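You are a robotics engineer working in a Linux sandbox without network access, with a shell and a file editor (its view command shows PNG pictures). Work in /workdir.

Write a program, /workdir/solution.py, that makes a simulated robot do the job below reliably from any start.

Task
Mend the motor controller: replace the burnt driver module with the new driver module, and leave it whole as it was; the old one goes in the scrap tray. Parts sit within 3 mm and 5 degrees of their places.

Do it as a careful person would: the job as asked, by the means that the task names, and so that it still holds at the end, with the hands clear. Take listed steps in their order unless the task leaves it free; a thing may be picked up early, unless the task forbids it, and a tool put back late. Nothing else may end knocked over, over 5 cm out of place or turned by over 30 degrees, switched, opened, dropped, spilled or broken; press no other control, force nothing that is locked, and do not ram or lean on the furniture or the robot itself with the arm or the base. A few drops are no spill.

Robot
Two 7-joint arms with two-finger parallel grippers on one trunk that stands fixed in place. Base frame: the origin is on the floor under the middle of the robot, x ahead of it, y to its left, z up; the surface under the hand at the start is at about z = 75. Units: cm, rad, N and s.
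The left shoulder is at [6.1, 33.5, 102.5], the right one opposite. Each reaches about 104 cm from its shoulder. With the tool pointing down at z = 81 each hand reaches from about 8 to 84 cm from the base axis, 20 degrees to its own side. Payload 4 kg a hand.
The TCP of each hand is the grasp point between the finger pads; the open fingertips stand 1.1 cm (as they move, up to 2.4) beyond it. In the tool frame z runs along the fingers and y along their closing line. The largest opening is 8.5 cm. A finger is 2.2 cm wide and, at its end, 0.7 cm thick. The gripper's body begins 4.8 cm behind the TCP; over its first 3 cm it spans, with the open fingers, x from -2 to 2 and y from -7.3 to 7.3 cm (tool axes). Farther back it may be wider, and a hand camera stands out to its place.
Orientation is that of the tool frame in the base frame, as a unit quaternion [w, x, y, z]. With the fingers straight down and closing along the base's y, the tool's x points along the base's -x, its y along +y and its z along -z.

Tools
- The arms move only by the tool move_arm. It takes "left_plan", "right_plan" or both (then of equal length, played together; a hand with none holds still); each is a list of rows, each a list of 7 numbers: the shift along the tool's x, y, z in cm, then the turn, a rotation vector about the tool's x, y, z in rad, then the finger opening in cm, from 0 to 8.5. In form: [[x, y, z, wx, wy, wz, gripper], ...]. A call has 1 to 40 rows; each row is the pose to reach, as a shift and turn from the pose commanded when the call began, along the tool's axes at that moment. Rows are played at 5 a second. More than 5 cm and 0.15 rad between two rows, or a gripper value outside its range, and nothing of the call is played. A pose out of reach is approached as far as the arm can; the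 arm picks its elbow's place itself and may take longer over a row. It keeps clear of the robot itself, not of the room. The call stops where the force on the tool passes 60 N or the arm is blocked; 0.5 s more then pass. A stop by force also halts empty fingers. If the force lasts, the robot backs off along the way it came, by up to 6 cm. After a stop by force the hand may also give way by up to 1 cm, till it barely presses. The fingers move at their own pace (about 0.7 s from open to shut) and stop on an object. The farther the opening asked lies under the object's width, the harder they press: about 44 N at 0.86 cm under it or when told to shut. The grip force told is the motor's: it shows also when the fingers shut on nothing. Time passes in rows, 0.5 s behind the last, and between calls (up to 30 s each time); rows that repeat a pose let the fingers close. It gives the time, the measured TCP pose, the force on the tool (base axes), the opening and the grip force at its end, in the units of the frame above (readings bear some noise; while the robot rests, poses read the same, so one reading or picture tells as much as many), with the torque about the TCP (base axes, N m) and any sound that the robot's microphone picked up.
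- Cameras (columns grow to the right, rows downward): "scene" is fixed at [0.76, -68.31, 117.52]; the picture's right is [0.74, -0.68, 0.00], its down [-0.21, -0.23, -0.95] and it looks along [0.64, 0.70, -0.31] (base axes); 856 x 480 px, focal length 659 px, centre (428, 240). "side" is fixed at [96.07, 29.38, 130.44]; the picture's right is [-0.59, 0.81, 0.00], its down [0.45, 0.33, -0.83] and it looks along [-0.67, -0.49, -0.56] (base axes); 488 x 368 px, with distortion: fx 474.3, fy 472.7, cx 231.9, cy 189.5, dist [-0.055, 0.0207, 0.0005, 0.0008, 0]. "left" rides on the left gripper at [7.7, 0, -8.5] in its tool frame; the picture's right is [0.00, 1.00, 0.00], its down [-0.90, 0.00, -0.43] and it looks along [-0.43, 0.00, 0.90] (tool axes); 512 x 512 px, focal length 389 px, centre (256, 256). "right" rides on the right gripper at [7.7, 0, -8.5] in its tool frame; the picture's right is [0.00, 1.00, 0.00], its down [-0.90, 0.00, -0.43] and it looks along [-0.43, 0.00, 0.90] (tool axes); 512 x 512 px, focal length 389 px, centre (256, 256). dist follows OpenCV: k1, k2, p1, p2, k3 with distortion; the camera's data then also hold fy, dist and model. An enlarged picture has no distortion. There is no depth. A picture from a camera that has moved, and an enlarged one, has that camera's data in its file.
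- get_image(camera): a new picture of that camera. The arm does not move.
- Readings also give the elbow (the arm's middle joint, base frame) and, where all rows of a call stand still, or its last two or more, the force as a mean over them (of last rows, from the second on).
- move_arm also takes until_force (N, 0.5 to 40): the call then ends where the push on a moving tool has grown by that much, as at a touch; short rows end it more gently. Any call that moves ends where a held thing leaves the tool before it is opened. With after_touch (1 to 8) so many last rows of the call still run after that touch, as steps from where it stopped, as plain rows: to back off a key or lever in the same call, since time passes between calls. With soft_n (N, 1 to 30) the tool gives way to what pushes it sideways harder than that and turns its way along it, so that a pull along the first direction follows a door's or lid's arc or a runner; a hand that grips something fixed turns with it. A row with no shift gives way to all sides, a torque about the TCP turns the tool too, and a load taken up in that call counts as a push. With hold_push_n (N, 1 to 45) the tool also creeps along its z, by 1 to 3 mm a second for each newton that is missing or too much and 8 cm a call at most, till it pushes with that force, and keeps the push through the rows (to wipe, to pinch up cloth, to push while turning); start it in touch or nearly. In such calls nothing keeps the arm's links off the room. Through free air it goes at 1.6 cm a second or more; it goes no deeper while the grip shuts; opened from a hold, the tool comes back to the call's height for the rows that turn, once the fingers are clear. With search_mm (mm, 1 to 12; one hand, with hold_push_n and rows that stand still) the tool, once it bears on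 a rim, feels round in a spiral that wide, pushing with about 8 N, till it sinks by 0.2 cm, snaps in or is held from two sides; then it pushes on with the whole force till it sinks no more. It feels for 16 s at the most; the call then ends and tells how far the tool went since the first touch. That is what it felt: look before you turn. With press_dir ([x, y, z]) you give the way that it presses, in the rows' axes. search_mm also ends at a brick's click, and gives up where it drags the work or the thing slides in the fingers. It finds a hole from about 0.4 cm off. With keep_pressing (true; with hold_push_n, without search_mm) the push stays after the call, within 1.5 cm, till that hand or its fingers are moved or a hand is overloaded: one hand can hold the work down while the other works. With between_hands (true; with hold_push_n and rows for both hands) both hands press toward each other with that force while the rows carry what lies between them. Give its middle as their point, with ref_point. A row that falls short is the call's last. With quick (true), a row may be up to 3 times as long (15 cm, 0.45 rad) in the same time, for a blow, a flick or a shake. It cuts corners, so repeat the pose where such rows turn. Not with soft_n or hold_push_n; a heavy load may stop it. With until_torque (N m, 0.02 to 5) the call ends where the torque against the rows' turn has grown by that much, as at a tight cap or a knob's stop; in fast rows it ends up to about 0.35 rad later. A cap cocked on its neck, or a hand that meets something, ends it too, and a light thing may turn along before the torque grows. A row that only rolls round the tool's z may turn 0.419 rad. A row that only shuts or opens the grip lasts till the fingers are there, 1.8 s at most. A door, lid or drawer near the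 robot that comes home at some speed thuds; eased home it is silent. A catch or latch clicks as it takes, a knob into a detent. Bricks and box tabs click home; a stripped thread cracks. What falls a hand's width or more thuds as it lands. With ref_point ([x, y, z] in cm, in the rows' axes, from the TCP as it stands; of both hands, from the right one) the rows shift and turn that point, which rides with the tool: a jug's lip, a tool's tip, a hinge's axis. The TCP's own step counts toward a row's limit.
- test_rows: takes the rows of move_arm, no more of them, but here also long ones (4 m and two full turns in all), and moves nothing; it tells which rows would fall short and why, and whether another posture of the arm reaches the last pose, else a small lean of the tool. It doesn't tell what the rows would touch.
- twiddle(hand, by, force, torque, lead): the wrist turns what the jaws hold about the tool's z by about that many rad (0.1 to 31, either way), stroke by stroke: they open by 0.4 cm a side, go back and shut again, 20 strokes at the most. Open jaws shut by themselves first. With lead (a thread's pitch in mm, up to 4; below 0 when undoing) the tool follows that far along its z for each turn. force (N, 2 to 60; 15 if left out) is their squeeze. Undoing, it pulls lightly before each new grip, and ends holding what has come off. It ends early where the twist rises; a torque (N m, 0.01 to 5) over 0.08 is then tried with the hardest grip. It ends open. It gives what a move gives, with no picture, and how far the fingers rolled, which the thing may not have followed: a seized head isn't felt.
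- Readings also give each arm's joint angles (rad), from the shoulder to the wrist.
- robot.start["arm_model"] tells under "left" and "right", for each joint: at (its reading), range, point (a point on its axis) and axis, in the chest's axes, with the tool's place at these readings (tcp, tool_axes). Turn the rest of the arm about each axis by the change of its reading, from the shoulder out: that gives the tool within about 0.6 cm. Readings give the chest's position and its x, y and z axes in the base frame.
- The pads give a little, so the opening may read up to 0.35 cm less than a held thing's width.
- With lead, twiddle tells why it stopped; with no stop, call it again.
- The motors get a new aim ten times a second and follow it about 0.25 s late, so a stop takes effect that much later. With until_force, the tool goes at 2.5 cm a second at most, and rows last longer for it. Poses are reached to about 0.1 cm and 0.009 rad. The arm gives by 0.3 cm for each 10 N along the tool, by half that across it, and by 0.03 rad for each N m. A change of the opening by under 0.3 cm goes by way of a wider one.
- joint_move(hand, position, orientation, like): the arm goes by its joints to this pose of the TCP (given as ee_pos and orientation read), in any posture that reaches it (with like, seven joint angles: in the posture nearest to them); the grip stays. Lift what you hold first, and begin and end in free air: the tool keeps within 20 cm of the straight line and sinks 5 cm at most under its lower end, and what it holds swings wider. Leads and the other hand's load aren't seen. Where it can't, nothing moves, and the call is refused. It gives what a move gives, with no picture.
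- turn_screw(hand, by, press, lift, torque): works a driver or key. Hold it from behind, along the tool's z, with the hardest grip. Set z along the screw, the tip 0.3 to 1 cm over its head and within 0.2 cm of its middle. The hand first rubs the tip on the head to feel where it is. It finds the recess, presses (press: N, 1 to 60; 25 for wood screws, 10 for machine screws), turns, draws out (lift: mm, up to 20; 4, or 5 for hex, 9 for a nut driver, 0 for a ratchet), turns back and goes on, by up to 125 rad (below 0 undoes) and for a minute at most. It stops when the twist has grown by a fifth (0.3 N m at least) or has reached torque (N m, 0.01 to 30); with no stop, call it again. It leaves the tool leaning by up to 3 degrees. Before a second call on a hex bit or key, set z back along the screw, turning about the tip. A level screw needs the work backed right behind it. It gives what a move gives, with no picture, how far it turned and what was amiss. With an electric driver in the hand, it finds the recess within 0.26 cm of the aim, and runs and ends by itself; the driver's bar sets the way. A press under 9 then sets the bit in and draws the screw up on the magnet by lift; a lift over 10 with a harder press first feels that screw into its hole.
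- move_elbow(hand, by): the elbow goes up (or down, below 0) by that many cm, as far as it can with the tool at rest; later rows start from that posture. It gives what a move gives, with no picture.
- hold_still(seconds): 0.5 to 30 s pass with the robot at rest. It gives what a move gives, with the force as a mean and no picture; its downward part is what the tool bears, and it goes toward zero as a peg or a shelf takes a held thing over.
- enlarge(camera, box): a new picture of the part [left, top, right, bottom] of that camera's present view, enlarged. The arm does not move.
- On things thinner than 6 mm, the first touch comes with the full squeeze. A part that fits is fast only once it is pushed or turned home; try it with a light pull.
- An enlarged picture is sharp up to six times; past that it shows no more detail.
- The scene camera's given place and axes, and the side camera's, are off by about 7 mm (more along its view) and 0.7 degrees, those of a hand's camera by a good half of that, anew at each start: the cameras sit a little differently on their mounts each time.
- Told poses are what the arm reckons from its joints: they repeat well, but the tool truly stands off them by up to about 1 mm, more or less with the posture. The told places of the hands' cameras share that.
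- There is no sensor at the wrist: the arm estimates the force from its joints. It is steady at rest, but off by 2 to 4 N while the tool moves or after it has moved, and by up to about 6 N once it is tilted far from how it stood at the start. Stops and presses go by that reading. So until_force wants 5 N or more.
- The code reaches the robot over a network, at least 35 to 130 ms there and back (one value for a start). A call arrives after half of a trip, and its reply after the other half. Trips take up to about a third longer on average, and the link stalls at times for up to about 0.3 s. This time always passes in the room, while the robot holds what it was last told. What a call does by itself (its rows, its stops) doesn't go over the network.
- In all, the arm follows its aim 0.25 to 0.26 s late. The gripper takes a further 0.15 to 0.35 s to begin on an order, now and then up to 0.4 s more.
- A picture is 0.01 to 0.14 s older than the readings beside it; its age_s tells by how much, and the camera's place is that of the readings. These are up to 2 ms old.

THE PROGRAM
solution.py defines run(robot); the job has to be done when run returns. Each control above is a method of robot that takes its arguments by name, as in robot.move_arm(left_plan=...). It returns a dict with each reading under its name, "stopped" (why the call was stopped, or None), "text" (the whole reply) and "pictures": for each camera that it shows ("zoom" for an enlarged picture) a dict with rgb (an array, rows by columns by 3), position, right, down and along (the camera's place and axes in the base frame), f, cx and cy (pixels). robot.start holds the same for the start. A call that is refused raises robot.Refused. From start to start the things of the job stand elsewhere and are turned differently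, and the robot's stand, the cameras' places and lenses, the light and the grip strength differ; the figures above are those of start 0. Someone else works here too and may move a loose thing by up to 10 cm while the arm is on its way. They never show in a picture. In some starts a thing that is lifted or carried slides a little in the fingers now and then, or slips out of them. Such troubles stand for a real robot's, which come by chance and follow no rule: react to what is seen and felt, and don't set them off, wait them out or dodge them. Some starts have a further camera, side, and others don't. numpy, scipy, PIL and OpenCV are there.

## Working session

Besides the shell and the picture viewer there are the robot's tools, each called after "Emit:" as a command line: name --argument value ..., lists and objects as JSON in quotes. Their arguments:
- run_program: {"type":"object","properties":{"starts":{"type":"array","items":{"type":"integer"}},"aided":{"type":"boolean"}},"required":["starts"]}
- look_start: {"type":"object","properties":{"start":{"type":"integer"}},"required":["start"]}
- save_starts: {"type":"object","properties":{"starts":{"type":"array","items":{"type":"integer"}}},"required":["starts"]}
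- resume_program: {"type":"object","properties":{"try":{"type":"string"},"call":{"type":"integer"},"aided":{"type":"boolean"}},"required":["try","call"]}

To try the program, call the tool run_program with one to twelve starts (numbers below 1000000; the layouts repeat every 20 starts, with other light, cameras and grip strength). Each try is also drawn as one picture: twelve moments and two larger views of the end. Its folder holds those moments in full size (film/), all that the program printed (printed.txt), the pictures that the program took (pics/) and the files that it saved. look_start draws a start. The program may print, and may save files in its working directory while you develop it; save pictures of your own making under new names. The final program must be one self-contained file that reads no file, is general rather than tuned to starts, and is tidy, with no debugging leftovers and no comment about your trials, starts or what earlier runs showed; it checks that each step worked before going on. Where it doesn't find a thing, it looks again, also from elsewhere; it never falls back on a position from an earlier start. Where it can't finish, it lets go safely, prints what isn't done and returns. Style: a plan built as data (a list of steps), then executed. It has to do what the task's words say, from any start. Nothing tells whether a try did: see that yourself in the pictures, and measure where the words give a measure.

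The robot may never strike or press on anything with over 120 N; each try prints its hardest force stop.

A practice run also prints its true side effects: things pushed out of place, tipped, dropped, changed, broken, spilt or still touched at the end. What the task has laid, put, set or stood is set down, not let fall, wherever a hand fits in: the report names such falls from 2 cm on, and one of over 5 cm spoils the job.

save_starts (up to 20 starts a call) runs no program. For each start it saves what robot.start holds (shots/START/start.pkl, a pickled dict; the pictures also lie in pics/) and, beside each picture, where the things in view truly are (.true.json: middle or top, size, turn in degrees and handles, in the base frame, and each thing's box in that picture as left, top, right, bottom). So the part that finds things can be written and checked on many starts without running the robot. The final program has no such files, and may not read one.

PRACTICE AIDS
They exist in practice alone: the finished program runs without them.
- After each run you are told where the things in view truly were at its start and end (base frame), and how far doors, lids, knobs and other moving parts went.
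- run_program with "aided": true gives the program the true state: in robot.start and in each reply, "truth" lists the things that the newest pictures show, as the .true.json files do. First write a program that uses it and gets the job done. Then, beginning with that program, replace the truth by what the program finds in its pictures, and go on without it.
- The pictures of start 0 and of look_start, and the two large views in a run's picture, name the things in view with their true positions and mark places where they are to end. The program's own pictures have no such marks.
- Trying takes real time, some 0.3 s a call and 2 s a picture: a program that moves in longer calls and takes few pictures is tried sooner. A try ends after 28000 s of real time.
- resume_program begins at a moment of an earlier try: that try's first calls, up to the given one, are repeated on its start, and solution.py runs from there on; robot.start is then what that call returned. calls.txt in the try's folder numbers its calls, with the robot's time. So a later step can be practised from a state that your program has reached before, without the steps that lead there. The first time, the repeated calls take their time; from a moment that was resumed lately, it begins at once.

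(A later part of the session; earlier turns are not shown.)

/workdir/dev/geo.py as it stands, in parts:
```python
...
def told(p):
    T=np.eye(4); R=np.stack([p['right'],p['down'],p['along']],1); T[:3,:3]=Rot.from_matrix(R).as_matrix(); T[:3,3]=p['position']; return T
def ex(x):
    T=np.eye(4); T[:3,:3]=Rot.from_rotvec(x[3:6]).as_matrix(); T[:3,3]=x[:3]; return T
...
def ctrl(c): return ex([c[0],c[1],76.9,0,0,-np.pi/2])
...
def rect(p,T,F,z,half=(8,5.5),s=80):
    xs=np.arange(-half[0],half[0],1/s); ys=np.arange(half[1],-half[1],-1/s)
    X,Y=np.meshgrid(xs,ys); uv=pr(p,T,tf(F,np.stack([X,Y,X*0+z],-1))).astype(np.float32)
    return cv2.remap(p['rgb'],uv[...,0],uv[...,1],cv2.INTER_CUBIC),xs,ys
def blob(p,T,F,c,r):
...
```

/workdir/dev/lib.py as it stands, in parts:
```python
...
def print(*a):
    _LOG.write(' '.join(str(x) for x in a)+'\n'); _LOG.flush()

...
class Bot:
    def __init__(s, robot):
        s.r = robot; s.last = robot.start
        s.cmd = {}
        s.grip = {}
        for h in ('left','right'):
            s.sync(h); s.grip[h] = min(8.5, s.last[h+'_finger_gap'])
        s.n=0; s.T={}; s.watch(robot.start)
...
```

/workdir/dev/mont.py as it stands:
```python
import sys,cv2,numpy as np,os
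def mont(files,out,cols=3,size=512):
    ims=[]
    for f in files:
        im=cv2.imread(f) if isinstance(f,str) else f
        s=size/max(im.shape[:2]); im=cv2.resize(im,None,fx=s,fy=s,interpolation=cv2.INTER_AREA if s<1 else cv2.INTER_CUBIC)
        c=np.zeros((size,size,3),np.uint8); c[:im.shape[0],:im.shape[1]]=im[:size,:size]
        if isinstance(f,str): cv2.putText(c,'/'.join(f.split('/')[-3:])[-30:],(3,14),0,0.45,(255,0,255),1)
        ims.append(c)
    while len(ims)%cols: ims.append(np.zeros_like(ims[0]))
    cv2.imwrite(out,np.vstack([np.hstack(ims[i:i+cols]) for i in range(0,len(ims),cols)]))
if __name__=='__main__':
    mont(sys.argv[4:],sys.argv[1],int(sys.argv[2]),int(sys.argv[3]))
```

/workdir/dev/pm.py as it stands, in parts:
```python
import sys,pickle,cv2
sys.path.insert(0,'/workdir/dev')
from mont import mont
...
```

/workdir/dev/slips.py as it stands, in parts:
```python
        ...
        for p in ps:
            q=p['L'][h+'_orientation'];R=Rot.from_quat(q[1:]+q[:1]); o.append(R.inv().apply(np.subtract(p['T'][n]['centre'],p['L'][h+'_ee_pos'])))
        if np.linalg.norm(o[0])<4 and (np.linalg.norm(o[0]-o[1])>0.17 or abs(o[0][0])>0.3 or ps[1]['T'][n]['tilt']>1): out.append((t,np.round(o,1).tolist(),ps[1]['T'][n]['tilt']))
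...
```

```bash
cd /workdir; cat > dev/geo2.py <<'E'
import sys; sys.path.insert(0,'dev')
from geo import *
np.set_printoptions(precision=3,suppress=True,linewidth=170)
LM=np.array([[6.75,4.25,0],[6.75,-4.25,0],[-6.75,4.25,0],[-6.75,-4.25,0],[-6.1,0,1.75],[-6.1,2,1.75],[-6.1,-2,1.75]]); RR=[.27]*4+[.5]*3
obs=[];views=[]
for d in sorted(glob.glob('runs/007_*'))+['runs/006_start1','runs/006_start6']:
    if d[-2:] in('t3','t7','14'): continue
    for h in('left','right'):
        for k in range(4):
            p=pickle.load(open(f'{d}/{h}_cal{k}.pkl','rb')); F=ctrl(p['T']['motor controller']['centre']); T=told(p)
            o=[(len(views),i,b[0]) for i,c in enumerate(LM) for b in [blob(p,T,F,c,RR[i])] if b is not None]
            if len(o)>=6: obs+=o; views.append((d,h,k,T,F))
vi=np.array([o[0] for o in obs]); li=np.array([o[1] for o in obs]); U=np.array([o[2] for o in obs]); A=np.array([np.linalg.inv(v[3])@v[4] for v in views])
def res(x):
    a,cx,cy,cz,f,k1=x[:6]
    L=np.array([[6.75,a,0],[6.75,-a,0],[-6.75,a,0],[-6.75,-a,0],[cx,0,cz],[cx,cy,cz],[cx,-cy,cz]]); H=A@np.array([ex(v) for v in x[6:].reshape(-1,6)])
    c=np.einsum('nij,nj->ni',H[vi],np.c_[L[li],np.ones(len(li))]); n=c[:,:2]/c[:,2:3]
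    return (n*(1+k1*(n**2).sum(1,keepdims=True))*f+255.5-U).ravel()
r=least_squares(res,np.r_[4.25,-6.1,2,1.75,388.9,0,np.zeros(6*len(views))],loss='soft_l1',f_scale=0.3,x_scale='jac',max_nfev=30)
print(r.x[:6]); e=np.linalg.norm(r.fun.reshape(-1,2),axis=1); print(np.median(e))
for k,v in enumerate(views[:30]): print(v[:3],r.x[6+6*k:12+6*k],np.round(np.median(e[vi==k]),2),(vi==k).sum())
E
python3 dev/geo2.py
```

```text
[  4.227  -6.129   2.012   1.738 387.648  -0.017]
0.1414523375384707
('runs/007_start10', 'left', 0) [ 0.129  0.042 -0.394 -0.006 -0.002 -0.001] 0.14 7
('runs/007_start10', 'left', 1) [-0.066 -0.003 -0.32   0.013  0.    -0.002] 0.23 7
('runs/007_start10', 'left', 2) [ 0.133  0.085 -0.414  0.002 -0.014 -0.001] 0.07 7
('runs/007_start10', 'right', 0) [-0.083 -0.465 -0.077 -0.01   0.003 -0.002] 0.1 7
('runs/007_start10', 'right', 1) [ 0.029  0.37  -0.142  0.007 -0.007 -0.001] 0.1 7
('runs/007_start10', 'right', 2) [-0.439  0.033  0.045  0.003  0.009 -0.003] 0.08 7
('runs/007_start10', 'right', 3) [-0.424  0.047 -0.131  0.001  0.006 -0.002] 0.1 7
('runs/007_start11', 'left', 0) [ 0.027  0.164  0.707  0.02  -0.001 -0.016] 0.43 7
('runs/007_start11', 'left', 1) [-0.262 -0.033  0.766 -0.018 -0.017 -0.002] 0.5 7
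('runs/007_start11', 'left', 2) [-0.301  0.15   0.928 -0.003 -0.002 -0.012] 0.08 7
('runs/007_start11', 'right', 0) [-0.113 -0.16   0.357  0.027 -0.014 -0.01 ] 0.51 7
('runs/007_start11', 'right', 1) [-0.316  0.169  0.496 -0.019 -0.003  0.002] 2.63 7
('runs/007_start11', 'right', 2) [-0.071 -0.052  0.669 -0.004 -0.013 -0.002] 0.2 7
('runs/007_start11', 'right', 3) [-0.322 -0.043  0.642 -0.006 -0.008 -0.004] 0.12 7
('runs/007_start12', 'left', 0) [-0.44  -0.298 -0.211  0.002  0.002  0.   ] 0.15 7
('runs/007_start12', 'left', 1) [ 0.592  0.253 -0.253 -0.002 -0.011  0.004] 0.11 7
('runs/007_start12', 'left', 2) [ 0.476 -0.472 -0.108 -0.001 -0.017 -0.   ] 0.21 7
('runs/007_start12', 'right', 0) [-0.138 -0.114 -0.606 -0.028  0.009 -0.   ] 0.91 7
('runs/007_start12', 'right', 1) [ 0.149  0.061 -1.022  0.006 -0.004 -0.007] 0.07 7
('runs/007_start12', 'right', 2) [-0.293  0.252 -0.588 -0.024  0.02  -0.006] 0.81 7
('runs/007_start12', 'right', 3) [-0.038  0.257 -1.037  0.005  0.001 -0.009] 0.08 7
('runs/007_start13', 'left', 0) [-0.31   0.094 -0.139 -0.007 -0.004  0.007] 0.33 7
('runs/007_start13', 'left', 1) [ 0.503 -0.136 -0.143  0.007  0.004  0.001] 0.26 7
('runs/007_start13', 'left', 2) [ 0.045 -0.357 -0.296  0.005 -0.007  0.005] 0.04 7
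('runs/007_start13', 'right', 1) [-0.468 -0.106 -0.164  0.007  0.012 -0.006] 0.41 7
('runs/007_start13', 'right', 2) [ 0.14  -0.745 -0.443 -0.014 -0.008  0.001] 0.07 7
('runs/007_start13', 'right', 3) [ 0.226 -0.66  -0.3   -0.013 -0.002 -0.004] 0.26 7
('runs/007_start2', 'left', 0) [-0.037 -0.529 -0.321  0.002 -0.002 -0.001] 0.12 7
('runs/007_start2', 'left', 1) [ 0.197  0.441 -0.269 -0.003 -0.003  0.002] 0.11 7
('runs/007_start2', 'left', 2) [ 0.597 -0.167 -0.183  0.002 -0.008  0.   ] 0.07 7
```

```bash
cd /workdir; cat > dev/geo3.py <<'E'
import sys; sys.path.insert(0,'dev')
from geo import *
np.set_printoptions(precision=3,suppress=True,linewidth=170)
LM=np.array([[6.75,4.25,0],[6.75,-4.25,0],[-6.75,4.25,0],[-6.75,-4.25,0],[-6.1,0,1.75],[-6.1,2,1.75],[-6.1,-2,1.75]]); RR=[.27]*4+[.5]*3
F=ctrl([51.5,-6.5]); obs=[]
L=lambda f:pickle.load(open('runs/'+f+'.pkl','rb'))
for f in ['002_start0/a%d'%i for i in range(4)]+['003_start0/'+k for k in('b0','b1','b3','b5')]:
    p=L(f);T=told(p)
    obs+=[(i,np.linalg.inv(T)@F,b[0]) for i,c in enumerate(LM) for b in [blob(p,T,F,c,RR[i])] if b is not None]
li=np.array([o[0] for o in obs]);A=np.array([o[1] for o in obs]);U=np.array([o[2] for o in obs])
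def res(x):
    c=np.einsum('nij,nj->ni',np.linalg.inv(ex(x[:6]))@A,np.c_[x[6:].reshape(7,3)[li],np.ones(len(li))]); return (c[:,:2]/c[:,2:3]*388.9+255.5-U).ravel()
r=least_squares(res,np.r_[np.zeros(6),LM.ravel()],loss='soft_l1',f_scale=0.3); HE=ex(r.x[:6])
if __name__=='__main__':
  print(r.x[:6]);print(r.x[6:].reshape(7,3),np.median(abs(r.fun)))
  def grid(f,F,z,half,s):
    p=L(f); im,xs,ys=rect(p,told(p)@HE,F,z,half,s); im=im[:,:,::-1].copy()
    for x in np.arange(-8,8.1,.5):
        for y in np.arange(-6,6.1,.5):
            cv2.circle(im,(int((x+half[0])*s),int((half[1]-y)*s)),2 if x%1==0 and y%1==0 else 1,(0,0,255) if x and y else (0,255,0),-1)
    return im
  a=grid('003_start0/c4',F,0,(8,5.5),90)
  cv2.imwrite('/tmp/m1.png',a)
E
python3 dev/geo3.py
```

```text
[ 0.081  0.116  0.802  0.005 -0.001 -0.005]
[[ 6.659  4.202 -0.088]
 [ 6.702 -4.184 -0.084]
 [-6.702  4.134 -0.048]
 [-6.664 -4.241 -0.079]
 [-6.082 -0.043  1.615]
 [-6.091  1.955  1.614]
 [-6.075 -2.041  1.648]] 0.17843405739763796
```

View /tmp/m1.png

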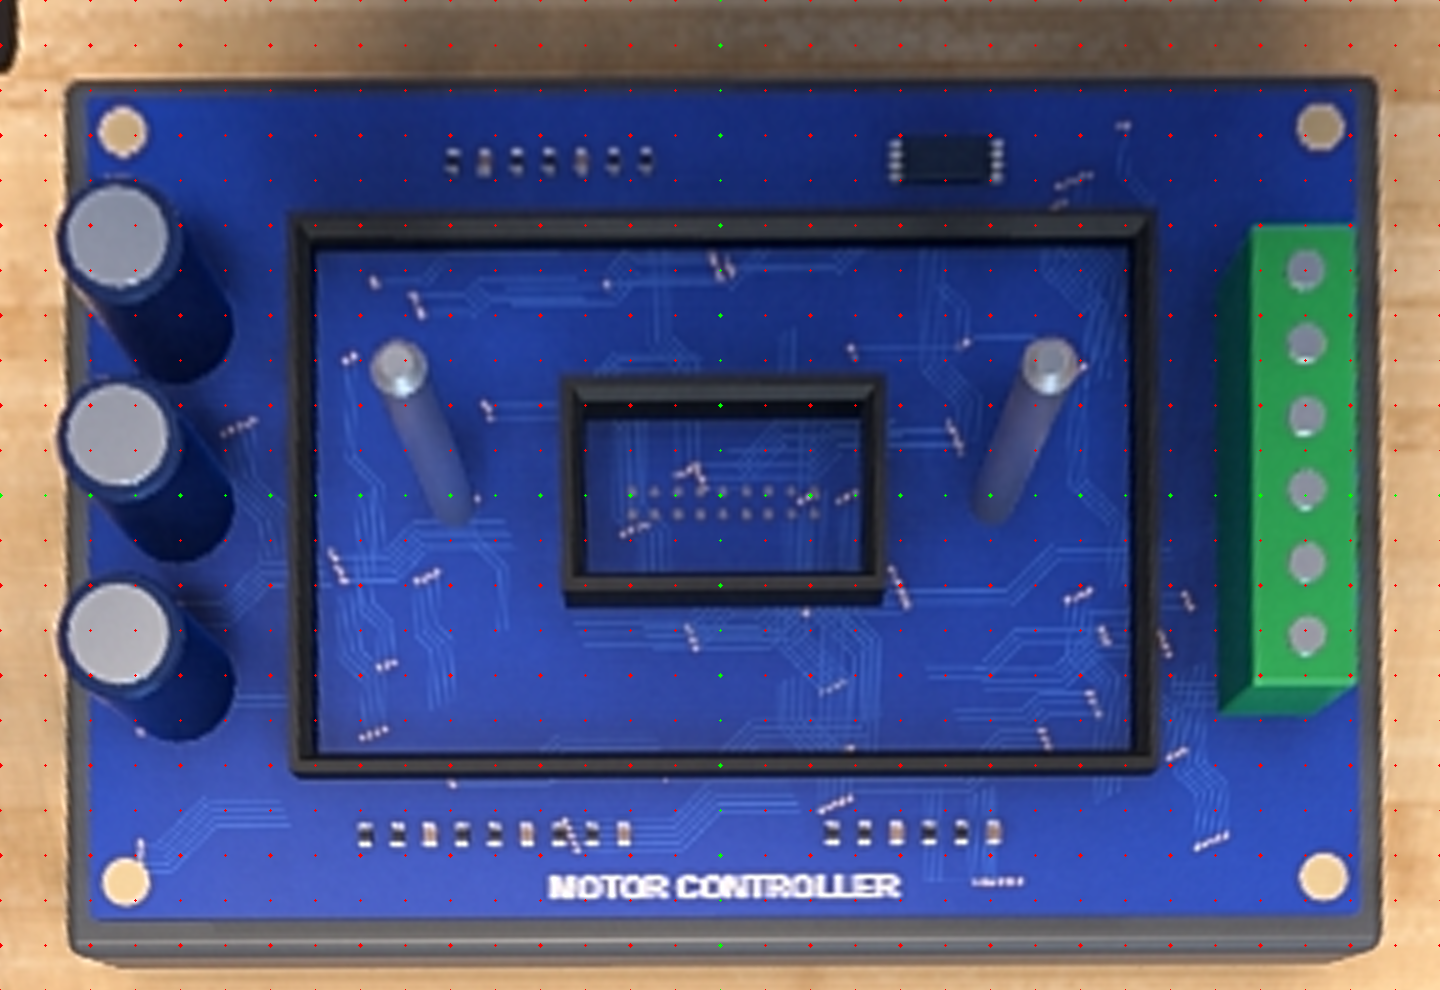

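```bash
cd /workdir; cat > src/10_geometry.py <<'E'
# --------------------------------------------------------------------------
# Geometry: poses are 4 x 4 matrices, lengths are cm
# --------------------------------------------------------------------------

def pose(position=(0, 0, 0), turn=(0, 0, 0)):
    out = np.eye(4)
    out[:3, :3] = cv2.Rodrigues(np.array(turn, float))[0]
    out[:3, 3] = position
    return out


def turn_of(frame):
    return Rotation.from_matrix(frame[:3, :3]).as_rotvec()


def yaw_of(frame):
    return math.atan2(frame[1, 0], frame[0, 0])


def tilt_of(frame):
    return math.acos(np.clip(frame[2, 2], -1, 1))


def upright(x, y, z, yaw=0.0):
    return pose((x, y, z), (0, 0, yaw))


def raised(frame, by):
    return pose((0, 0, by)) @ frame


def at_height(frame, z):
    return raised(frame, z - frame[2, 3])


def apply(frame, points):
    return np.asarray(points, float) @ frame[:3, :3].T + frame[:3, 3]


def apart(a, b):
    """Distance and angle between two poses."""
    return norm(a[:3, 3] - b[:3, 3]), norm(turn_of(inv(a) @ b))


def wrap(angle, period=2 * math.pi):
    return (angle + period / 2) % period - period / 2


def lattice(*axes):
    return np.stack(np.meshgrid(*axes, indexing="ij"), -1).reshape(-1, len(axes)).astype(float)


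def span(half, step):
    count = int(round(half / step))
    return np.arange(-count, count + 1) * step


E
cat > src/30_fit.py <<'E'
# --------------------------------------------------------------------------
# Pictures, and fitting shapes to their edges
# --------------------------------------------------------------------------

def fingertip(gap):
    """How far the fingertips stand beyond the TCP at an opening."""
    return math.sqrt(5.715 ** 2 - (gap / 2 - 0.58) ** 2) - 3.285


class View:
    """A hand camera's picture, with the pose of the hand that took it."""

    def __init__(self, picture, mount, tool, gap):
        self.rgb = np.asarray(picture["rgb"], np.float32)
        axes = np.stack([picture["right"], picture["down"], picture["along"]], 1)
        self.pose = pose(picture["position"], Rotation.from_matrix(axes).as_rotvec()) @ mount
        self.f = picture["f"]
        self.centre = np.array([picture["cx"], picture["cy"]]) - 0.5
        self.tool = tool
        tip, side = fingertip(gap), gap / 2
        finger = [((-1.25, side - 0.1, -8), (1.25, side + 1.7, tip + 0.1)),
                  ((-1.6, side - 0.1, -8), (1.6, 8, tip - 3.6)),
                  ((-2.1, 0.9, -8), (2.1, 8, tip - 4.6))]
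        self.fingers = np.array(finger + [np.sort(np.multiply(b, (1, -1, 1)), 0) for b in finger])
        self._tones = {}

    def project(self, points):
        local = (points - self.pose[:3, 3]) @ self.pose[:3, :3]
        return local[..., :2] / np.maximum(local[..., 2:], 1.0) * self.f + self.centre

    def scale(self, point):
        """Pixels for each cm at a point."""
        return self.f / max((point - self.pose[:3, 3]) @ self.pose[:3, 2], 1.0)

    def sees(self, points):
        pixels = self.project(points)
        inside = ((pixels > 3) & (pixels < np.array(self.rgb.shape[1::-1]) - 4)).all(-1)
        return inside & ~self.hidden(points, self.tool, self.fingers)

    def hidden(self, points, frame, boxes):
        """Which points lie behind any of the boxes, these being given in a frame."""
        back = inv(frame)
        start = apply(back, points)
        ray = apply(back, self.pose[:3, 3]) - start + 1e-9
        out = np.zeros(len(start), bool)
        for low, high in boxes:
            a, b = (low + 0.02 - start) / ray, (high - 0.02 - start) / ray
            out |= np.maximum(np.minimum(a, b).max(1), 0) < np.minimum(np.maximum(a, b).min(1), 1)
        return out

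    def tones(self, blur):
        """Smoothed brightness and two hue channels, little changed by exposure."""
        level = round(2 * math.log2(max(blur, 0.7)))
        if level not in self._tones:
            mix = np.float32([[0.33, 0.34, 0.33], [0.8, 0, -0.8], [-0.4, 0.8, -0.4]])
            smooth = cv2.GaussianBlur(self.rgb, (0, 0), 2 ** (level / 2))
            self._tones[level] = smooth @ mix.T / (self.rgb.mean() + 20)
        return self._tones[level]

    def colours(self, points):
        return sample(self.rgb, self.project(points))


def sample(image, pixels):
    flat = np.float32(pixels).reshape(-1, 2)
    rows = np.resize(flat, (len(flat) // 1024 + 1, 1024, 2))
    got = cv2.remap(image, rows, None, cv2.INTER_LINEAR, borderMode=cv2.BORDER_REPLICATE)
    return got.reshape(-1, image.shape[2])[:len(flat)].reshape(pixels.shape[:-1] + image.shape[2:])


def match_edges(view, shape, frame, reach, screens=()):
    """Looks across each visible edge sample for the picture's edge, up to reach cm off.

    Gives the samples, their normals in the picture, the pixels found and their trust.
    """
    points = apply(frame, shape.points)
    shown = view.sees(points)
    for other, place in ((shape, frame), *screens):
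        shown &= ~view.hidden(points, place, other.solids)
    points = points[shown]
    pixels = view.project(points)
    along = view.project(points + shape.runs[shown] @ frame[:3, :3].T) - pixels
    normals = along[:, ::-1] * (1, -1) / (norm(along, axis=1, keepdims=True) + 1e-9)
    wide = max(reach * view.scale(frame[:3, 3]), 2.5)
    step = max(wide / 10, 0.5)
    offsets = span(wide + step, step)
    probes = (pixels[:, None, None] + offsets[:, None, None] * normals[:, None, None]
              + np.linspace(-1, 1, 5)[:, None] * along[:, None, None])
    profile = sample(view.tones(0.8 * step), probes).mean(2)
    slope = (profile[:, 2:] - profile[:, :-2]) * max(step, 1) / step
    strength = norm(slope, axis=2)
    bright = view.project(points + 0.1 * shape.bright[shown] @ frame[:3, :3].T) - pixels
    strength *= (bright * normals).sum(1)[:, None] * slope[..., 0] >= 0
    left, middle, right = strength[:, :-2], strength[:, 1:-1], strength[:, 2:]
    merit = middle / (middle + 0.15) * np.exp(-0.7 * (offsets[2:-2] / wide) ** 2)
    merit *= (middle >= left) & (middle > right)
    best = np.arange(len(points)), merit.argmax(1)
    left, middle, right = left[best], middle[best], right[best]
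    shift = np.clip(0.5 * (right - left) / (2 * middle - left - right + 1e-9), -0.5, 0.5)
    found = pixels + (offsets[2:-2][best[1]] + shift * step)[:, None] * normals
    trust = middle ** 2 / (middle ** 2 + FAINT_EDGE ** 2) * (merit[best] > 0)
    return shape.points[shown], normals, found, trust


def solve(misses, trust, tolerance, values, spread):
    """Robust least squares, each value being drawn to zero by its spread."""
    free = np.flatnonzero(spread)
    miss = misses(values)
    slopes = np.stack([(misses(values + 1e-4 * unit) - miss) / 1e-4
                       for unit in np.eye(len(values))[free]], 1)
    prior, change = 1 / spread[free] ** 2, np.zeros(len(free))
    for ease in (3, 2, 1.5, 1, 1):
        weight = trust / tolerance ** 2 / (1 + ((miss + slopes @ change) / (ease * tolerance)) ** 2) ** 2
        change = -np.linalg.solve(slopes.T * weight @ slopes + np.diag(prior),
                                  slopes.T @ (weight * miss) + prior * values[free])
    values = values.copy()
    values[free] += change
    return values


def fit_model(shape, views, place, spread, reaches, screens=()):
    """Finds the values at which place(values, view) puts a shape on its edges in all views.

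    Gives them with the share of the visible edges that the pictures bear out.
    """
    spread = np.array(spread, float)
    values = np.zeros(len(spread))
    for reach in reaches:
        matches = [match_edges(view, shape, place(values, view), reach, screens) for view in views]
        trust = np.concatenate([match[3] for match in matches])
        if len(trust) < 12:
            return values, 0.0
        scales = np.concatenate([np.full(len(match[0]), view.scale(place(values, view)[:3, 3]))
                                 for view, match in zip(views, matches)])

        def misses(trial):
            return np.concatenate([
                ((view.project(apply(place(trial, view), points)) - found) * normals).sum(1)
                for view, (points, normals, found, _) in zip(views, matches)])

        tolerance = np.maximum(0.3 * reach * scales, 0.9)
        values = solve(misses, trust, tolerance, values, spread)
    return values, float(np.mean(trust * (abs(misses(values)) < tolerance)))


def fit(shape, views, guess, spread, reaches=NEAR, screens=()):
    """Refines a pose; spread is how far it may shift along and turn about the base's axes."""
    def place(values, _=None):
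        return pose(guess[:3, 3] + values[:3], values[3:]) @ pose(-guess[:3, 3]) @ guess

    values, score = fit_model(shape, views, place, spread, reaches, screens)
    return place(values), score


E
cat > src/00_head.py <<'E'
import math
from dataclasses import dataclass

import cv2
import numpy as np
from numpy.linalg import inv, norm
from scipy.spatial.transform import Rotation

FAINT_EDGE = 0.025
FAR = (0.9, 0.6, 0.4, 0.25, 0.15, 0.1)
NEAR = (0.35, 0.2, 0.12, 0.1)

E
cat > src/20_shapes.py <<'E'
# --------------------------------------------------------------------------
# Shapes of the things, as edges that show in a picture
# --------------------------------------------------------------------------

def line(start, end, step, bright=(0, 0, 0)):
    """Edge samples: point, half of the stretch it stands for, way to the brighter side."""
    start, end = np.array(start, float), np.array(end, float)
    count = max(int(round(norm(end - start) / step)), 1)
    run = (end - start) / (count + 0.5)
    return [np.r_[start + (k + 0.75) * run, run / 2, bright] for k in range(count)]


def oblong(half_x, half_y, z, step, x=0.0, y=0.0, bright=0):
    """Level outline; bright is 1 if it is brighter outside, -1 if inside."""
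    ring = np.array([(1, 1), (-1, 1), (-1, -1), (1, -1), (1, 1)])
    ends = [(x + a * half_x, y + b * half_y, z) for a, b in ring]
    return [row for k in range(4)
            for row in line(ends[k], ends[k + 1], step, np.r_[ring[k] + ring[k + 1], 0] * bright)]


def block(half_x, half_y, bottom, top, step, x=0.0, y=0.0):
    rows = oblong(half_x, half_y, bottom, step, x, y) + oblong(half_x, half_y, top, step, x, y)
    for a, b in lattice((x - half_x, x + half_x), (y - half_y, y + half_y)):
        rows += line((a, b, bottom), (a, b, top), step)
    return rows


def disc(x, y, z, radius, count, bright=-1):
    rows = []
    for angle in np.arange(count) * 2 * math.pi / count:
        c, s = math.cos(angle), math.sin(angle)
        rows.append([x + radius * c, y + radius * s, z,
                     -0.2 * radius * s, 0.2 * radius * c, 0, bright * c, bright * s, 0])
    return rows


def solid(half_x, half_y, bottom, top, x=0.0, y=0.0):
    return (x - half_x, y - half_y, bottom), (x + half_x, y + half_y, top)


class Shape:
    """Edge samples, and the opaque boxes that can hide them."""

    def __init__(self, edges, solids=()):
        self.points, self.runs, self.bright = np.split(np.array(edges, float), 3, axis=1)
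        self.solids = np.array(solids, float)


E
cat > dev/common.py <<'E'
import glob,pickle,sys,os,time
import numpy as np
np.set_printoptions(precision=3,suppress=True,linewidth=190)
for _f in sorted(glob.glob('/workdir/src/*.py')): exec(compile(open(_f).read(),_f,'exec'))
def load(f): return pickle.load(open(f if f.endswith('.pkl') else f+'.pkl','rb'))
def handof(p):
    return min(('left','right'),key=lambda h:norm(np.array(p['L'][h+'_ee_pos'])-p['position']))
def mkview(f,mounts=None):
    p=load(f); h=handof(p); q=p['L'][h+'_orientation']
    tool=pose(p['L'][h+'_ee_pos'],Rotation.from_quat(q[1:]+q[:1]).as_rotvec())
    v=View(p,np.eye(4) if mounts is None else mounts[h],tool,p['L'][h+'_finger_gap']); v.T=p['T']; v.h=h; v.name=f
    return v
def tpose(v,n):
    t=v.T[n]; c=list(t['centre'])
    if n=='motor controller': c[2]=76.85
    return upright(*c,np.radians(t['yaw']))
def draw(v,items,k=2,reach=0.1,text=''):
    im=cv2.resize(np.clip(v.rgb[:,:,::-1],0,255).astype(np.uint8),None,fx=k,fy=k,interpolation=cv2.INTER_CUBIC)
    for sh,fr,*scr in items:
        P,N,F,W=match_edges(v,sh,fr,reach,scr[0] if scr else ())
        U=v.project(apply(fr,P))
        for u,f,w in zip(U,F,W):
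            ok=w>0.5 and norm(u-f)<max(0.9,0.03*v.scale(fr[:3,3]))
            cv2.circle(im,tuple(np.round(((u+.5)*k-.5)*8).astype(int).tolist()),10,(0,255,0) if ok else (0,0,255),-1,cv2.LINE_AA,3)
    cv2.putText(im,v.name[-28:]+' '+text,(3,22),0,0.4*k,(255,0,255),2)
    return im
sys.path.insert(0,'/workdir/dev')
from mont import mont
E
cat > dev/ref1.py <<'E'
exec(open('/workdir/dev/common.py').read())
from scipy.optimize import least_squares
G=dict(bx=7.1,by=4.6,dx=6.7,dy=4.2,dr=.27,cx=-6.07,cy=2.0,cz=1.7,cr=.5,tx=6.1,tz=1.1,ty=.762,tr=.19,thx=.55,thy=2.4,rx=4.8,ry=3.1,rz=.3)
def ctrl(g):
    e=oblong(g['bx'],g['by'],0,0.6)
    for a,b in lattice((-1,1),(-1,1)): e+=disc(a*g['dx'],b*g['dy'],0,g['dr'],12)
    s=[solid(7.5,5,-1.9,-0.2),solid(.55,2.4,0,1.05,6.1),solid(4.75,3.05,0,.28)]
    for k in(-1,0,1): e+=disc(g['cx'],k*g['cy'],g['cz'],g['cr'],16); s.append(solid(.65,.65,0,1.65,-6.07,2*k))
    for k in np.arange(6)-2.5: e+=disc(g['tx'],k*g['ty'],g['tz'],g['tr'],6,0)
    e+=oblong(g['thx'],g['thy'],g['tz'],0.6,g['tx'])
    e+=oblong(g['rx'],g['ry'],0,0.6,bright=1)
    return Shape(e,s)
SH=ctrl(G); GS=Shape(block(4.5,2.8,0,4.5,1),[solid(4.6,2.9,0.3,4.6)])
def calib(views,C,extra=False):
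    def place(x,v):
        return v.pose@inv(pose(x[:3],x[3:6]))@inv(v.pose)@C@pose(x[6:9],(0,0,x[9]))
    x,s=fit_model(SH,views,place,[.6,.6,.8,.012,.012,.012,2,2,.5,.1],(1.2,)+FAR+(0.1,),[(GS,C)])
    return x,s,place
if __name__=='__main__':
    out={}
    for d in sorted(glob.glob('runs/007_*'))+['runs/006_start1','runs/006_start6']:
        if d[-2:] in('t3','t7','14'): continue
        out[d]={}
        for h in('left','right'):
            V=[mkview(f'{d}/{h}_cal{k}') for k in range(4)]; C=tpose(V[0],'motor controller')
            x,s,place=calib(V,C); out[d][h]=pose(x[:3],x[3:6])
            dev=[]
            for v in V:
                P=place(x,v); Q,s1=fit(SH,[v],P,[1,1,1,0,0,.1],screens=[(GS,P)]); dev.append(norm(Q[:3,3]-P[:3,3]))
            print(d[5:],h[0],x,round(s,2),np.round(dev,2))
        if d.endswith('t13'): mont([draw(v,[(SH,place(x,v),[(GS,C)])]) for v in V],'/tmp/m1.png',2,800)
    pickle.dump(out,open('dev/mounts.pkl','wb'))
E
time python3 dev/ref1.py
```

```text
007_start10 l [ 0.184 -0.163 -0.324 -0.012 -0.004  0.008  0.006 -0.014  0.028 -0.01 ] 0.92 [0.01 0.01 0.01 0.01]
007_start10 r [-0.164  0.364  0.112 -0.002  0.005 -0.013 -0.008 -0.049  0.097  0.011] 0.93 [0.02 0.03 0.01 0.04]
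007_start11 l [ 0.187 -0.538  0.858 -0.006 -0.002 -0.008 -0.021  0.026  0.127 -0.005] 0.92 [0.01 0.01 0.01 0.01]
007_start11 r [ 0.03   0.053  0.793  0.006 -0.     0.014 -0.061 -0.007  0.025 -0.016] 0.97 [0.01 0.01 0.01 0.01]
007_start12 l [-0.47   0.185 -0.019 -0.009 -0.001 -0.002  0.052  0.022  0.103  0.002] 0.92 [0.   0.02 0.02 0.02]
007_start12 r [-0.07   0.33  -0.871 -0.003 -0.008  0.011 -0.079  0.033  0.05  -0.022] 0.96 [0.01 0.02 0.01 0.01]
007_start13 l [-0.603 -0.177 -0.169 -0.006  0.01  -0.011  0.068  0.024 -0.014  0.017] 0.91 [0.03 0.02 0.02 0.02]
007_start13 r [ 0.361  0.171 -0.286  0.006  0.016  0.001  0.147  0.005  0.01   0.002] 0.92 [0.02 0.04 0.03 0.03]
007_start2 l [ 0.059  0.456  0.006 -0.004 -0.009  0.02   0.028 -0.056  0.009 -0.022] 0.89 [0.01 0.03 0.02 0.02]
007_start2 r [ 0.565  0.323 -0.2    0.01   0.003 -0.007 -0.012 -0.033  0.15  -0.001] 0.95 [0.01 0.01 0.02 0.02]
007_start4 l [-0.129 -0.153 -0.137 -0.007  0.006 -0.002  0.043 -0.007  0.059  0.011] 0.94 [0.03 0.01 0.01 0.02]
007_start4 r [-0.396 -0.307 -0.176  0.008  0.002  0.009  0.028 -0.006  0.088 -0.001] 0.95 [0.01 0.01 0.01 0.01]
007_start5 l [-0.01  -0.266  0.373  0.002  0.003 -0.001  0.132  0.013 -0.081  0.007] 0.94 [0.   0.01 0.02 0.02]
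007_start5 r [-0.121  0.258 -0.368 -0.    -0.014  0.018  0.078  0.007  0.107 -0.028] 0.95 [0.01 0.02 0.02 0.01]
007_start8 l [ 0.411 -0.012  0.153 -0.004 -0.001  0.001  0.027 -0.079  0.014  0.002] 0.95 [0.02 0.   0.   0.01]
007_start8 r [-0.354  0.158 -0.45   0.     0.011 -0.005  0.012 -0.131  0.049  0.009] 0.96 [0.01 0.01 0.01 0.01]
007_start9 l [-0.132 -0.544 -0.065 -0.007  0.003  0.004  0.136 -0.075 -0.045 -0.002] 0.52 [0.25 0.13 0.1  0.1 ]
007_start9 r [ 0.58   0.245 -0.251  0.001 -0.007  0.007  0.057  0.007  0.167 -0.004] 0.96 [0.01 0.01 0.   0.01]
006_start1 l [-0.311 -0.129  0.677 -0.012 -0.002 -0.008 -0.008  0.05  -0.104  0.01 ] 0.96 [0.01 0.01 0.01 0.02]
006_start1 r [-0.491  0.223 -0.16  -0.007  0.     0.005 -0.077  0.032  0.094 -0.008] 0.95 [0.01 0.02 0.01 0.01]
006_start6 l [ 0.174  0.354  0.09  -0.007 -0.009  0.002  0.04  -0.001 -0.003 -0.005] 0.92 [0.01 0.01 0.01 0.03]
006_start6 r [ 0.117 -0.368 -0.126 -0.004  0.01  -0.002 -0.028 -0.001  0.018  0.007] 0.95 [0.02 0.01 0.01 0.01]
real	0m7.009s
user	0m6.936s
sys	0m0.172s
```

View /tmp/m1.png

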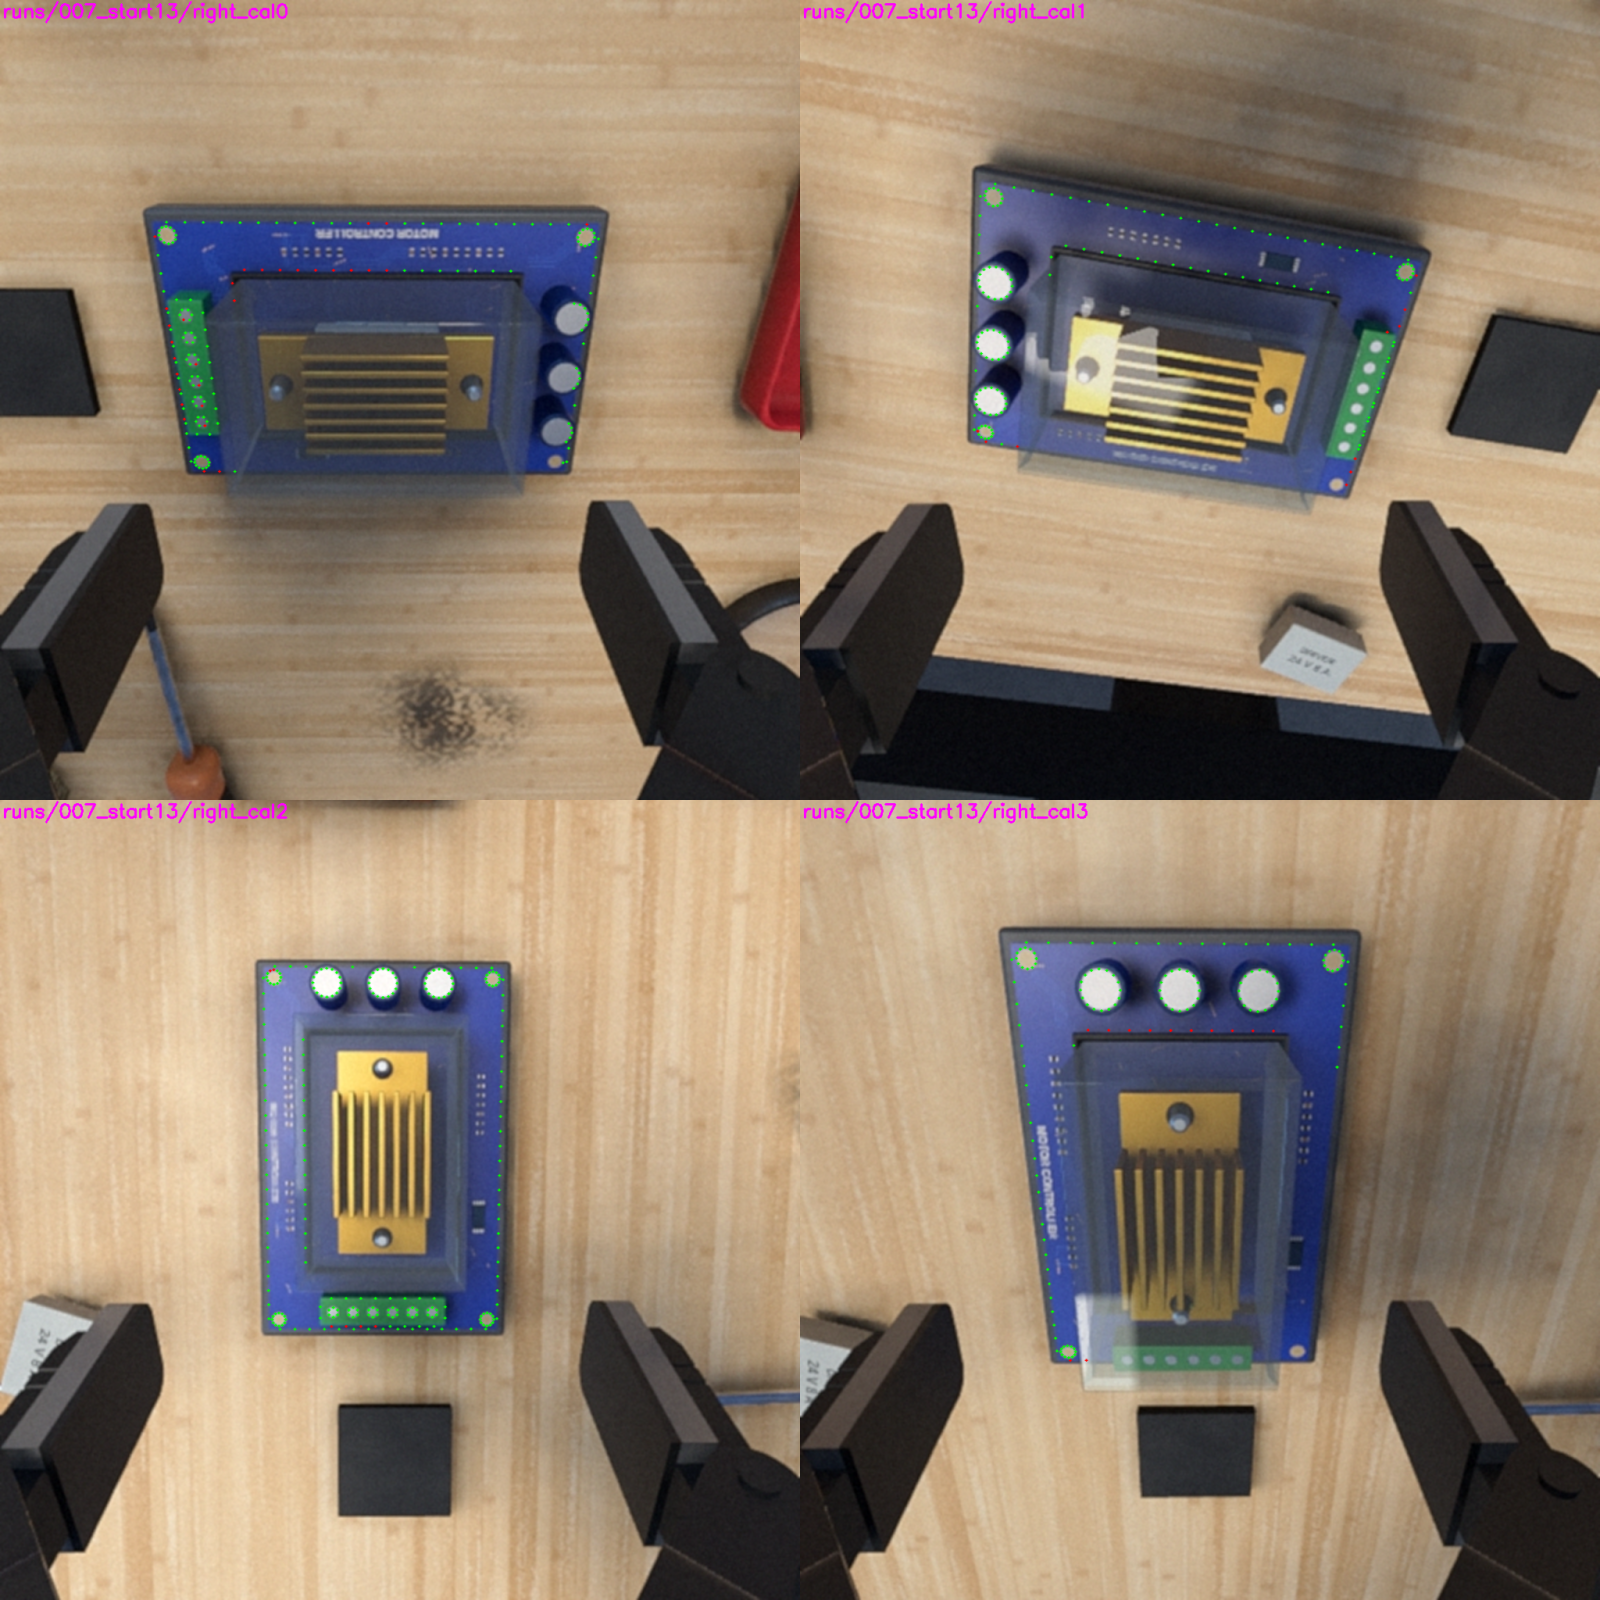

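```bash
cd /workdir; python3 - <<'E'
s=open('src/30_fit.py').read()
a=s.index("def fit_model(")
s=s[:a]+'''def fit_model(sightings, spread, reaches):
    """Finds the values that put shapes on their edges in all views.

    A sighting is (shape, view, place, screens), with place(values) the shape's pose.
    Gives the values, and the share of the visible edges that the pictures bear out.
    """
    spread = np.array(spread, float)
    values = np.zeros(len(spread))
    for reach in reaches:
        matches = [(view, place, *match_edges(view, shape, place(values), reach, screens))
                   for shape, view, place, screens in sightings]
        trust = np.concatenate([match[-1] for match in matches])
        if len(trust) < 12:
            return values, 0.0
        scales = np.concatenate([np.full(len(points), view.scale(place(values)[:3, 3]))
                                 for view, place, points, *_ in matches])

        def misses(trial):
            return np.concatenate([((view.project(apply(place(trial), points)) - found) * normals).sum(1)
                                   for view, place, points, normals, found, _ in matches])

        tolerance = np.maximum(0.3 * reach * scales, 0.9)
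        values = solve(misses, trust, tolerance, values, spread)
    return values, float(np.mean(trust * (abs(misses(values)) < tolerance)))


def fit(shape, views, guess, spread, reaches=NEAR, screens=()):
    """Refines a pose; spread is how far it may shift along and turn about the base's axes."""
    def place(values):
        return pose(guess[:3, 3] + values[:3], values[3:]) @ pose(-guess[:3, 3]) @ guess

    values, score = fit_model([(shape, view, place, screens) for view in views], spread, reaches)
    return place(values), score


'''
open('src/30_fit.py','w').write(s)
E
cat > dev/refine.py <<'E'
def refine(build,g,groups,keys,iters=3,reach=0.1):
    """build(g)->dict of shapes. groups: list of (sightings[(shapekey,view,place,screens)], spread, values)"""
    g=dict(g)
    for it in range(iters):
        S=build(g); D=[]
        for k in keys:
            g2=dict(g); g2[k]+=1e-5; D.append(build(g2))
        A=np.eye(len(keys))*4; B=np.zeros(len(keys)); rs=[]
        for sight,spread,vals in groups:
            spread=np.array(spread,float); M=[]
            for sk,v,place,scr in sight:
                P,N,F,W=match_edges(v,S[sk],place(vals),reach,scr)
                idx=[np.flatnonzero((S[sk].points==p).all(1))[0] for p in P]
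                M.append((sk,v,place,np.array(idx,int),N,F,W))
            def miss(x,SS): return np.concatenate([((v.project(apply(pl(x),SS[sk].points[i]))-F)*N).sum(1)/max(0.9,0.03*v.scale(pl(vals)[:3,3])) for sk,v,pl,i,N,F,W in M])
            W=np.concatenate([m[-1] for m in M])
            vals[:]=solve(lambda x:miss(x,S),W,1.0,vals,spread)
            r=miss(vals,S); w=W/(1+r**2)**2; fr=np.flatnonzero(spread); rs.append(np.mean(W*(abs(r)<1)))
            Jn=np.stack([(miss(vals+1e-5*np.eye(len(vals))[j],S)-r)/1e-5 for j in fr],1); Jg=np.stack([(miss(vals,d)-r)/1e-5 for d in D],1)
            Hn=inv(Jn.T*w@Jn+np.diag(1/spread[fr]**2)); X=Jg.T*w@Jn
            A+=Jg.T*w@Jg-X@Hn@X.T; B+=Jg.T@(w*r)-X@Hn@(Jn.T@(w*r)+vals[fr]/spread[fr]**2)
        d=-np.linalg.solve(A,B)
        for k,x in zip(keys,d): g[k]+=x
        print('score',np.round(np.mean(rs),3),np.round(np.min(rs),2),{k:round(float(g[k]),3) for k in keys})
    return g
E
cat > dev/ref2.py <<'E'
exec(open('/workdir/dev/ref1.py').read().split("if __name__")[0]); exec(open('dev/refine.py').read())
G.update(ft=0.75,fx=1.1,fx2=1.1,fz=1.1,fy=0.0)
def fing(g,gap=8.5):
    e=[]; t=g['fz']
    for s in(-1,1):
        y=s*(gap/2+g['fy'])
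        e+=line((-g['fx2'],y,t-3.3),(-g['fx2'],y,t-0.6),0.2,(-1,0,0))+line((-.6,y,t),(.6,y,t),0.15,(0,0,1))+line((g['fx'],y+s*g['ft'],t-1.5),(g['fx'],y+s*g['ft'],t-.5),0.15,(0,s,0))
    return Shape(e)
mounts=pickle.load(open('dev/mounts.pkl','rb'))
groups=[];names=[]
def group(V,C):
    sight=[]
    for v in V:
        un=lambda x,v=v: v.pose@inv(pose(x[:3],x[3:6]))@inv(v.pose)
        sight.append(('c',v,lambda x,un=un: un(x)@C@pose(x[6:9],(0,0,x[9])),[(GS,C)]))
        import copy; w=copy.copy(v); w.fingers=[]
        sight.append(('f',w,lambda x,un=un,v=v: un(x)@v.tool,[]))
    return sight
for d in mounts:
    for h in('left','right'):
        if d.endswith('t9') and h=='left': continue
        V=[mkview(f'{d}/{h}_cal{k}') for k in range(4)]; C=raised(tpose(V[0],'motor controller'),0.05)
        sp=[.6,.6,.8,.012,.012,.012,2,2,.003,0.0005]; sight=group(V,C)
        x,s=fit_model([(SH,)+t[1:] for t in sight if t[0]=='c'],sp,(1.2,)+FAR)
        groups.append((sight,sp,x)); names.append((d,h))
B=lambda g:dict(c=ctrl(g),f=fing(g))
keys=[k for k in G if k not in('fy','fx','rz')]
g=refine(B,G,groups,keys,3,0.25); g=refine(B,g,groups,keys,4)
S=B(g); X=[]
for (sight,sp,x0),(d,h) in zip(groups,names):
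    x,s=fit_model([(S[t[0]],t[1],lambda x,t=t:t[2](x+x0),t[3]) for t in sight],[.6,.6,.8,.012,.012,.012,2,2,.5,.1],NEAR+(.1,.1)); x+=x0
    X.append(np.r_[x[6:],s]); mounts[d][h]=pose(x[:3],x[3:6])
print(np.array(X).T); pickle.dump(mounts,open('dev/mounts2.pkl','wb'))
v=mkview(V[0].name,mounts[d]); v.fingers=[]; cv2.imwrite('/tmp/m1.png',draw(v,[(S['f'],v.tool)])[600:])
print(inv(V[0].tool)@V[0].pose)
E
time python3 dev/ref2.py | tail -12
```

```text
score 0.827 0.76 {'bx': 7.117, 'by': 4.612, 'dx': 6.704, 'dy': 4.202, 'dr': 0.262, 'cx': -6.1, 'cy': 2.003, 'cz': 1.697, 'cr': 0.504, 'tx': 6.073, 'tz': 1.171, 'ty': 0.762, 'tr': 0.19, 'thx': 0.54, 'thy': 2.398, 'rx': 4.79, 'ry': 3.078, 'ft': 0.751, 'fx2': 1.076, 'fz': 1.048}
score 0.873 0.82 {'bx': 7.126, 'by': 4.618, 'dx': 6.71, 'dy': 4.206, 'dr': 0.26, 'cx': -6.11, 'cy': 2.004, 'cz': 1.7, 'cr': 0.504, 'tx': 6.066, 'tz': 1.2, 'ty': 0.762, 'tr': 0.191, 'thx': 0.535, 'thy': 2.397, 'rx': 4.781, 'ry': 3.071, 'ft': 0.751, 'fx2': 1.062, 'fz': 1.017}
score 0.879 0.84 {'bx': 7.129, 'by': 4.62, 'dx': 6.712, 'dy': 4.207, 'dr': 0.26, 'cx': -6.114, 'cy': 2.005, 'cz': 1.701, 'cr': 0.505, 'tx': 6.065, 'tz': 1.21, 'ty': 0.762, 'tr': 0.192, 'thx': 0.534, 'thy': 2.396, 'rx': 4.778, 'ry': 3.069, 'ft': 0.746, 'fx2': 1.053, 'fz': 1.003}
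score 0.884 0.83 {'bx': 7.13, 'by': 4.621, 'dx': 6.713, 'dy': 4.208, 'dr': 0.26, 'cx': -6.116, 'cy': 2.005, 'cz': 1.701, 'cr': 0.505, 'tx': 6.064, 'tz': 1.214, 'ty': 0.762, 'tr': 0.192, 'thx': 0.533, 'thy': 2.396, 'rx': 4.777, 'ry': 3.069, 'ft': 0.742, 'fx2': 1.049, 'fz': 0.998}
score 0.886 0.83 {'bx': 7.131, 'by': 4.621, 'dx': 6.714, 'dy': 4.208, 'dr': 0.26, 'cx': -6.116, 'cy': 2.005, 'cz': 1.701, 'cr': 0.505, 'tx': 6.064, 'tz': 1.215, 'ty': 0.762, 'tr': 0.192, 'thx': 0.533, 'thy': 2.396, 'rx': 4.777, 'ry': 3.068, 'ft': 0.736, 'fx2': 1.047, 'fz': 0.997}
score 0.886 0.83 {'bx': 7.13, 'by': 4.621, 'dx': 6.713, 'dy': 4.208, 'dr': 0.26, 'cx': -6.116, 'cy': 2.005, 'cz': 1.701, 'cr': 0.505, 'tx': 6.064, 'tz': 1.216, 'ty': 0.762, 'tr': 0.192, 'thx': 0.533, 'thy': 2.395, 'rx': 4.777, 'ry': 3.068, 'ft': 0.728, 'fx2': 1.046, 'fz': 0.997}Traceback (most recent call last):
  File "/workdir/dev/ref2.py", line 28, in <module>
    g=refine(B,G,groups,keys,3,0.25); g=refine(B,g,groups,keys,4)
                                        ~~~~~~^^^^^^^^^^^^^^^^^^^
  File "<string>", line 19, in refine
  File "<string>", line 15, in miss
IndexError: index 56 is out of bounds for axis 0 with size 56

real	0m13.963s
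user	0m12.884s
sys	0m1.235s
```

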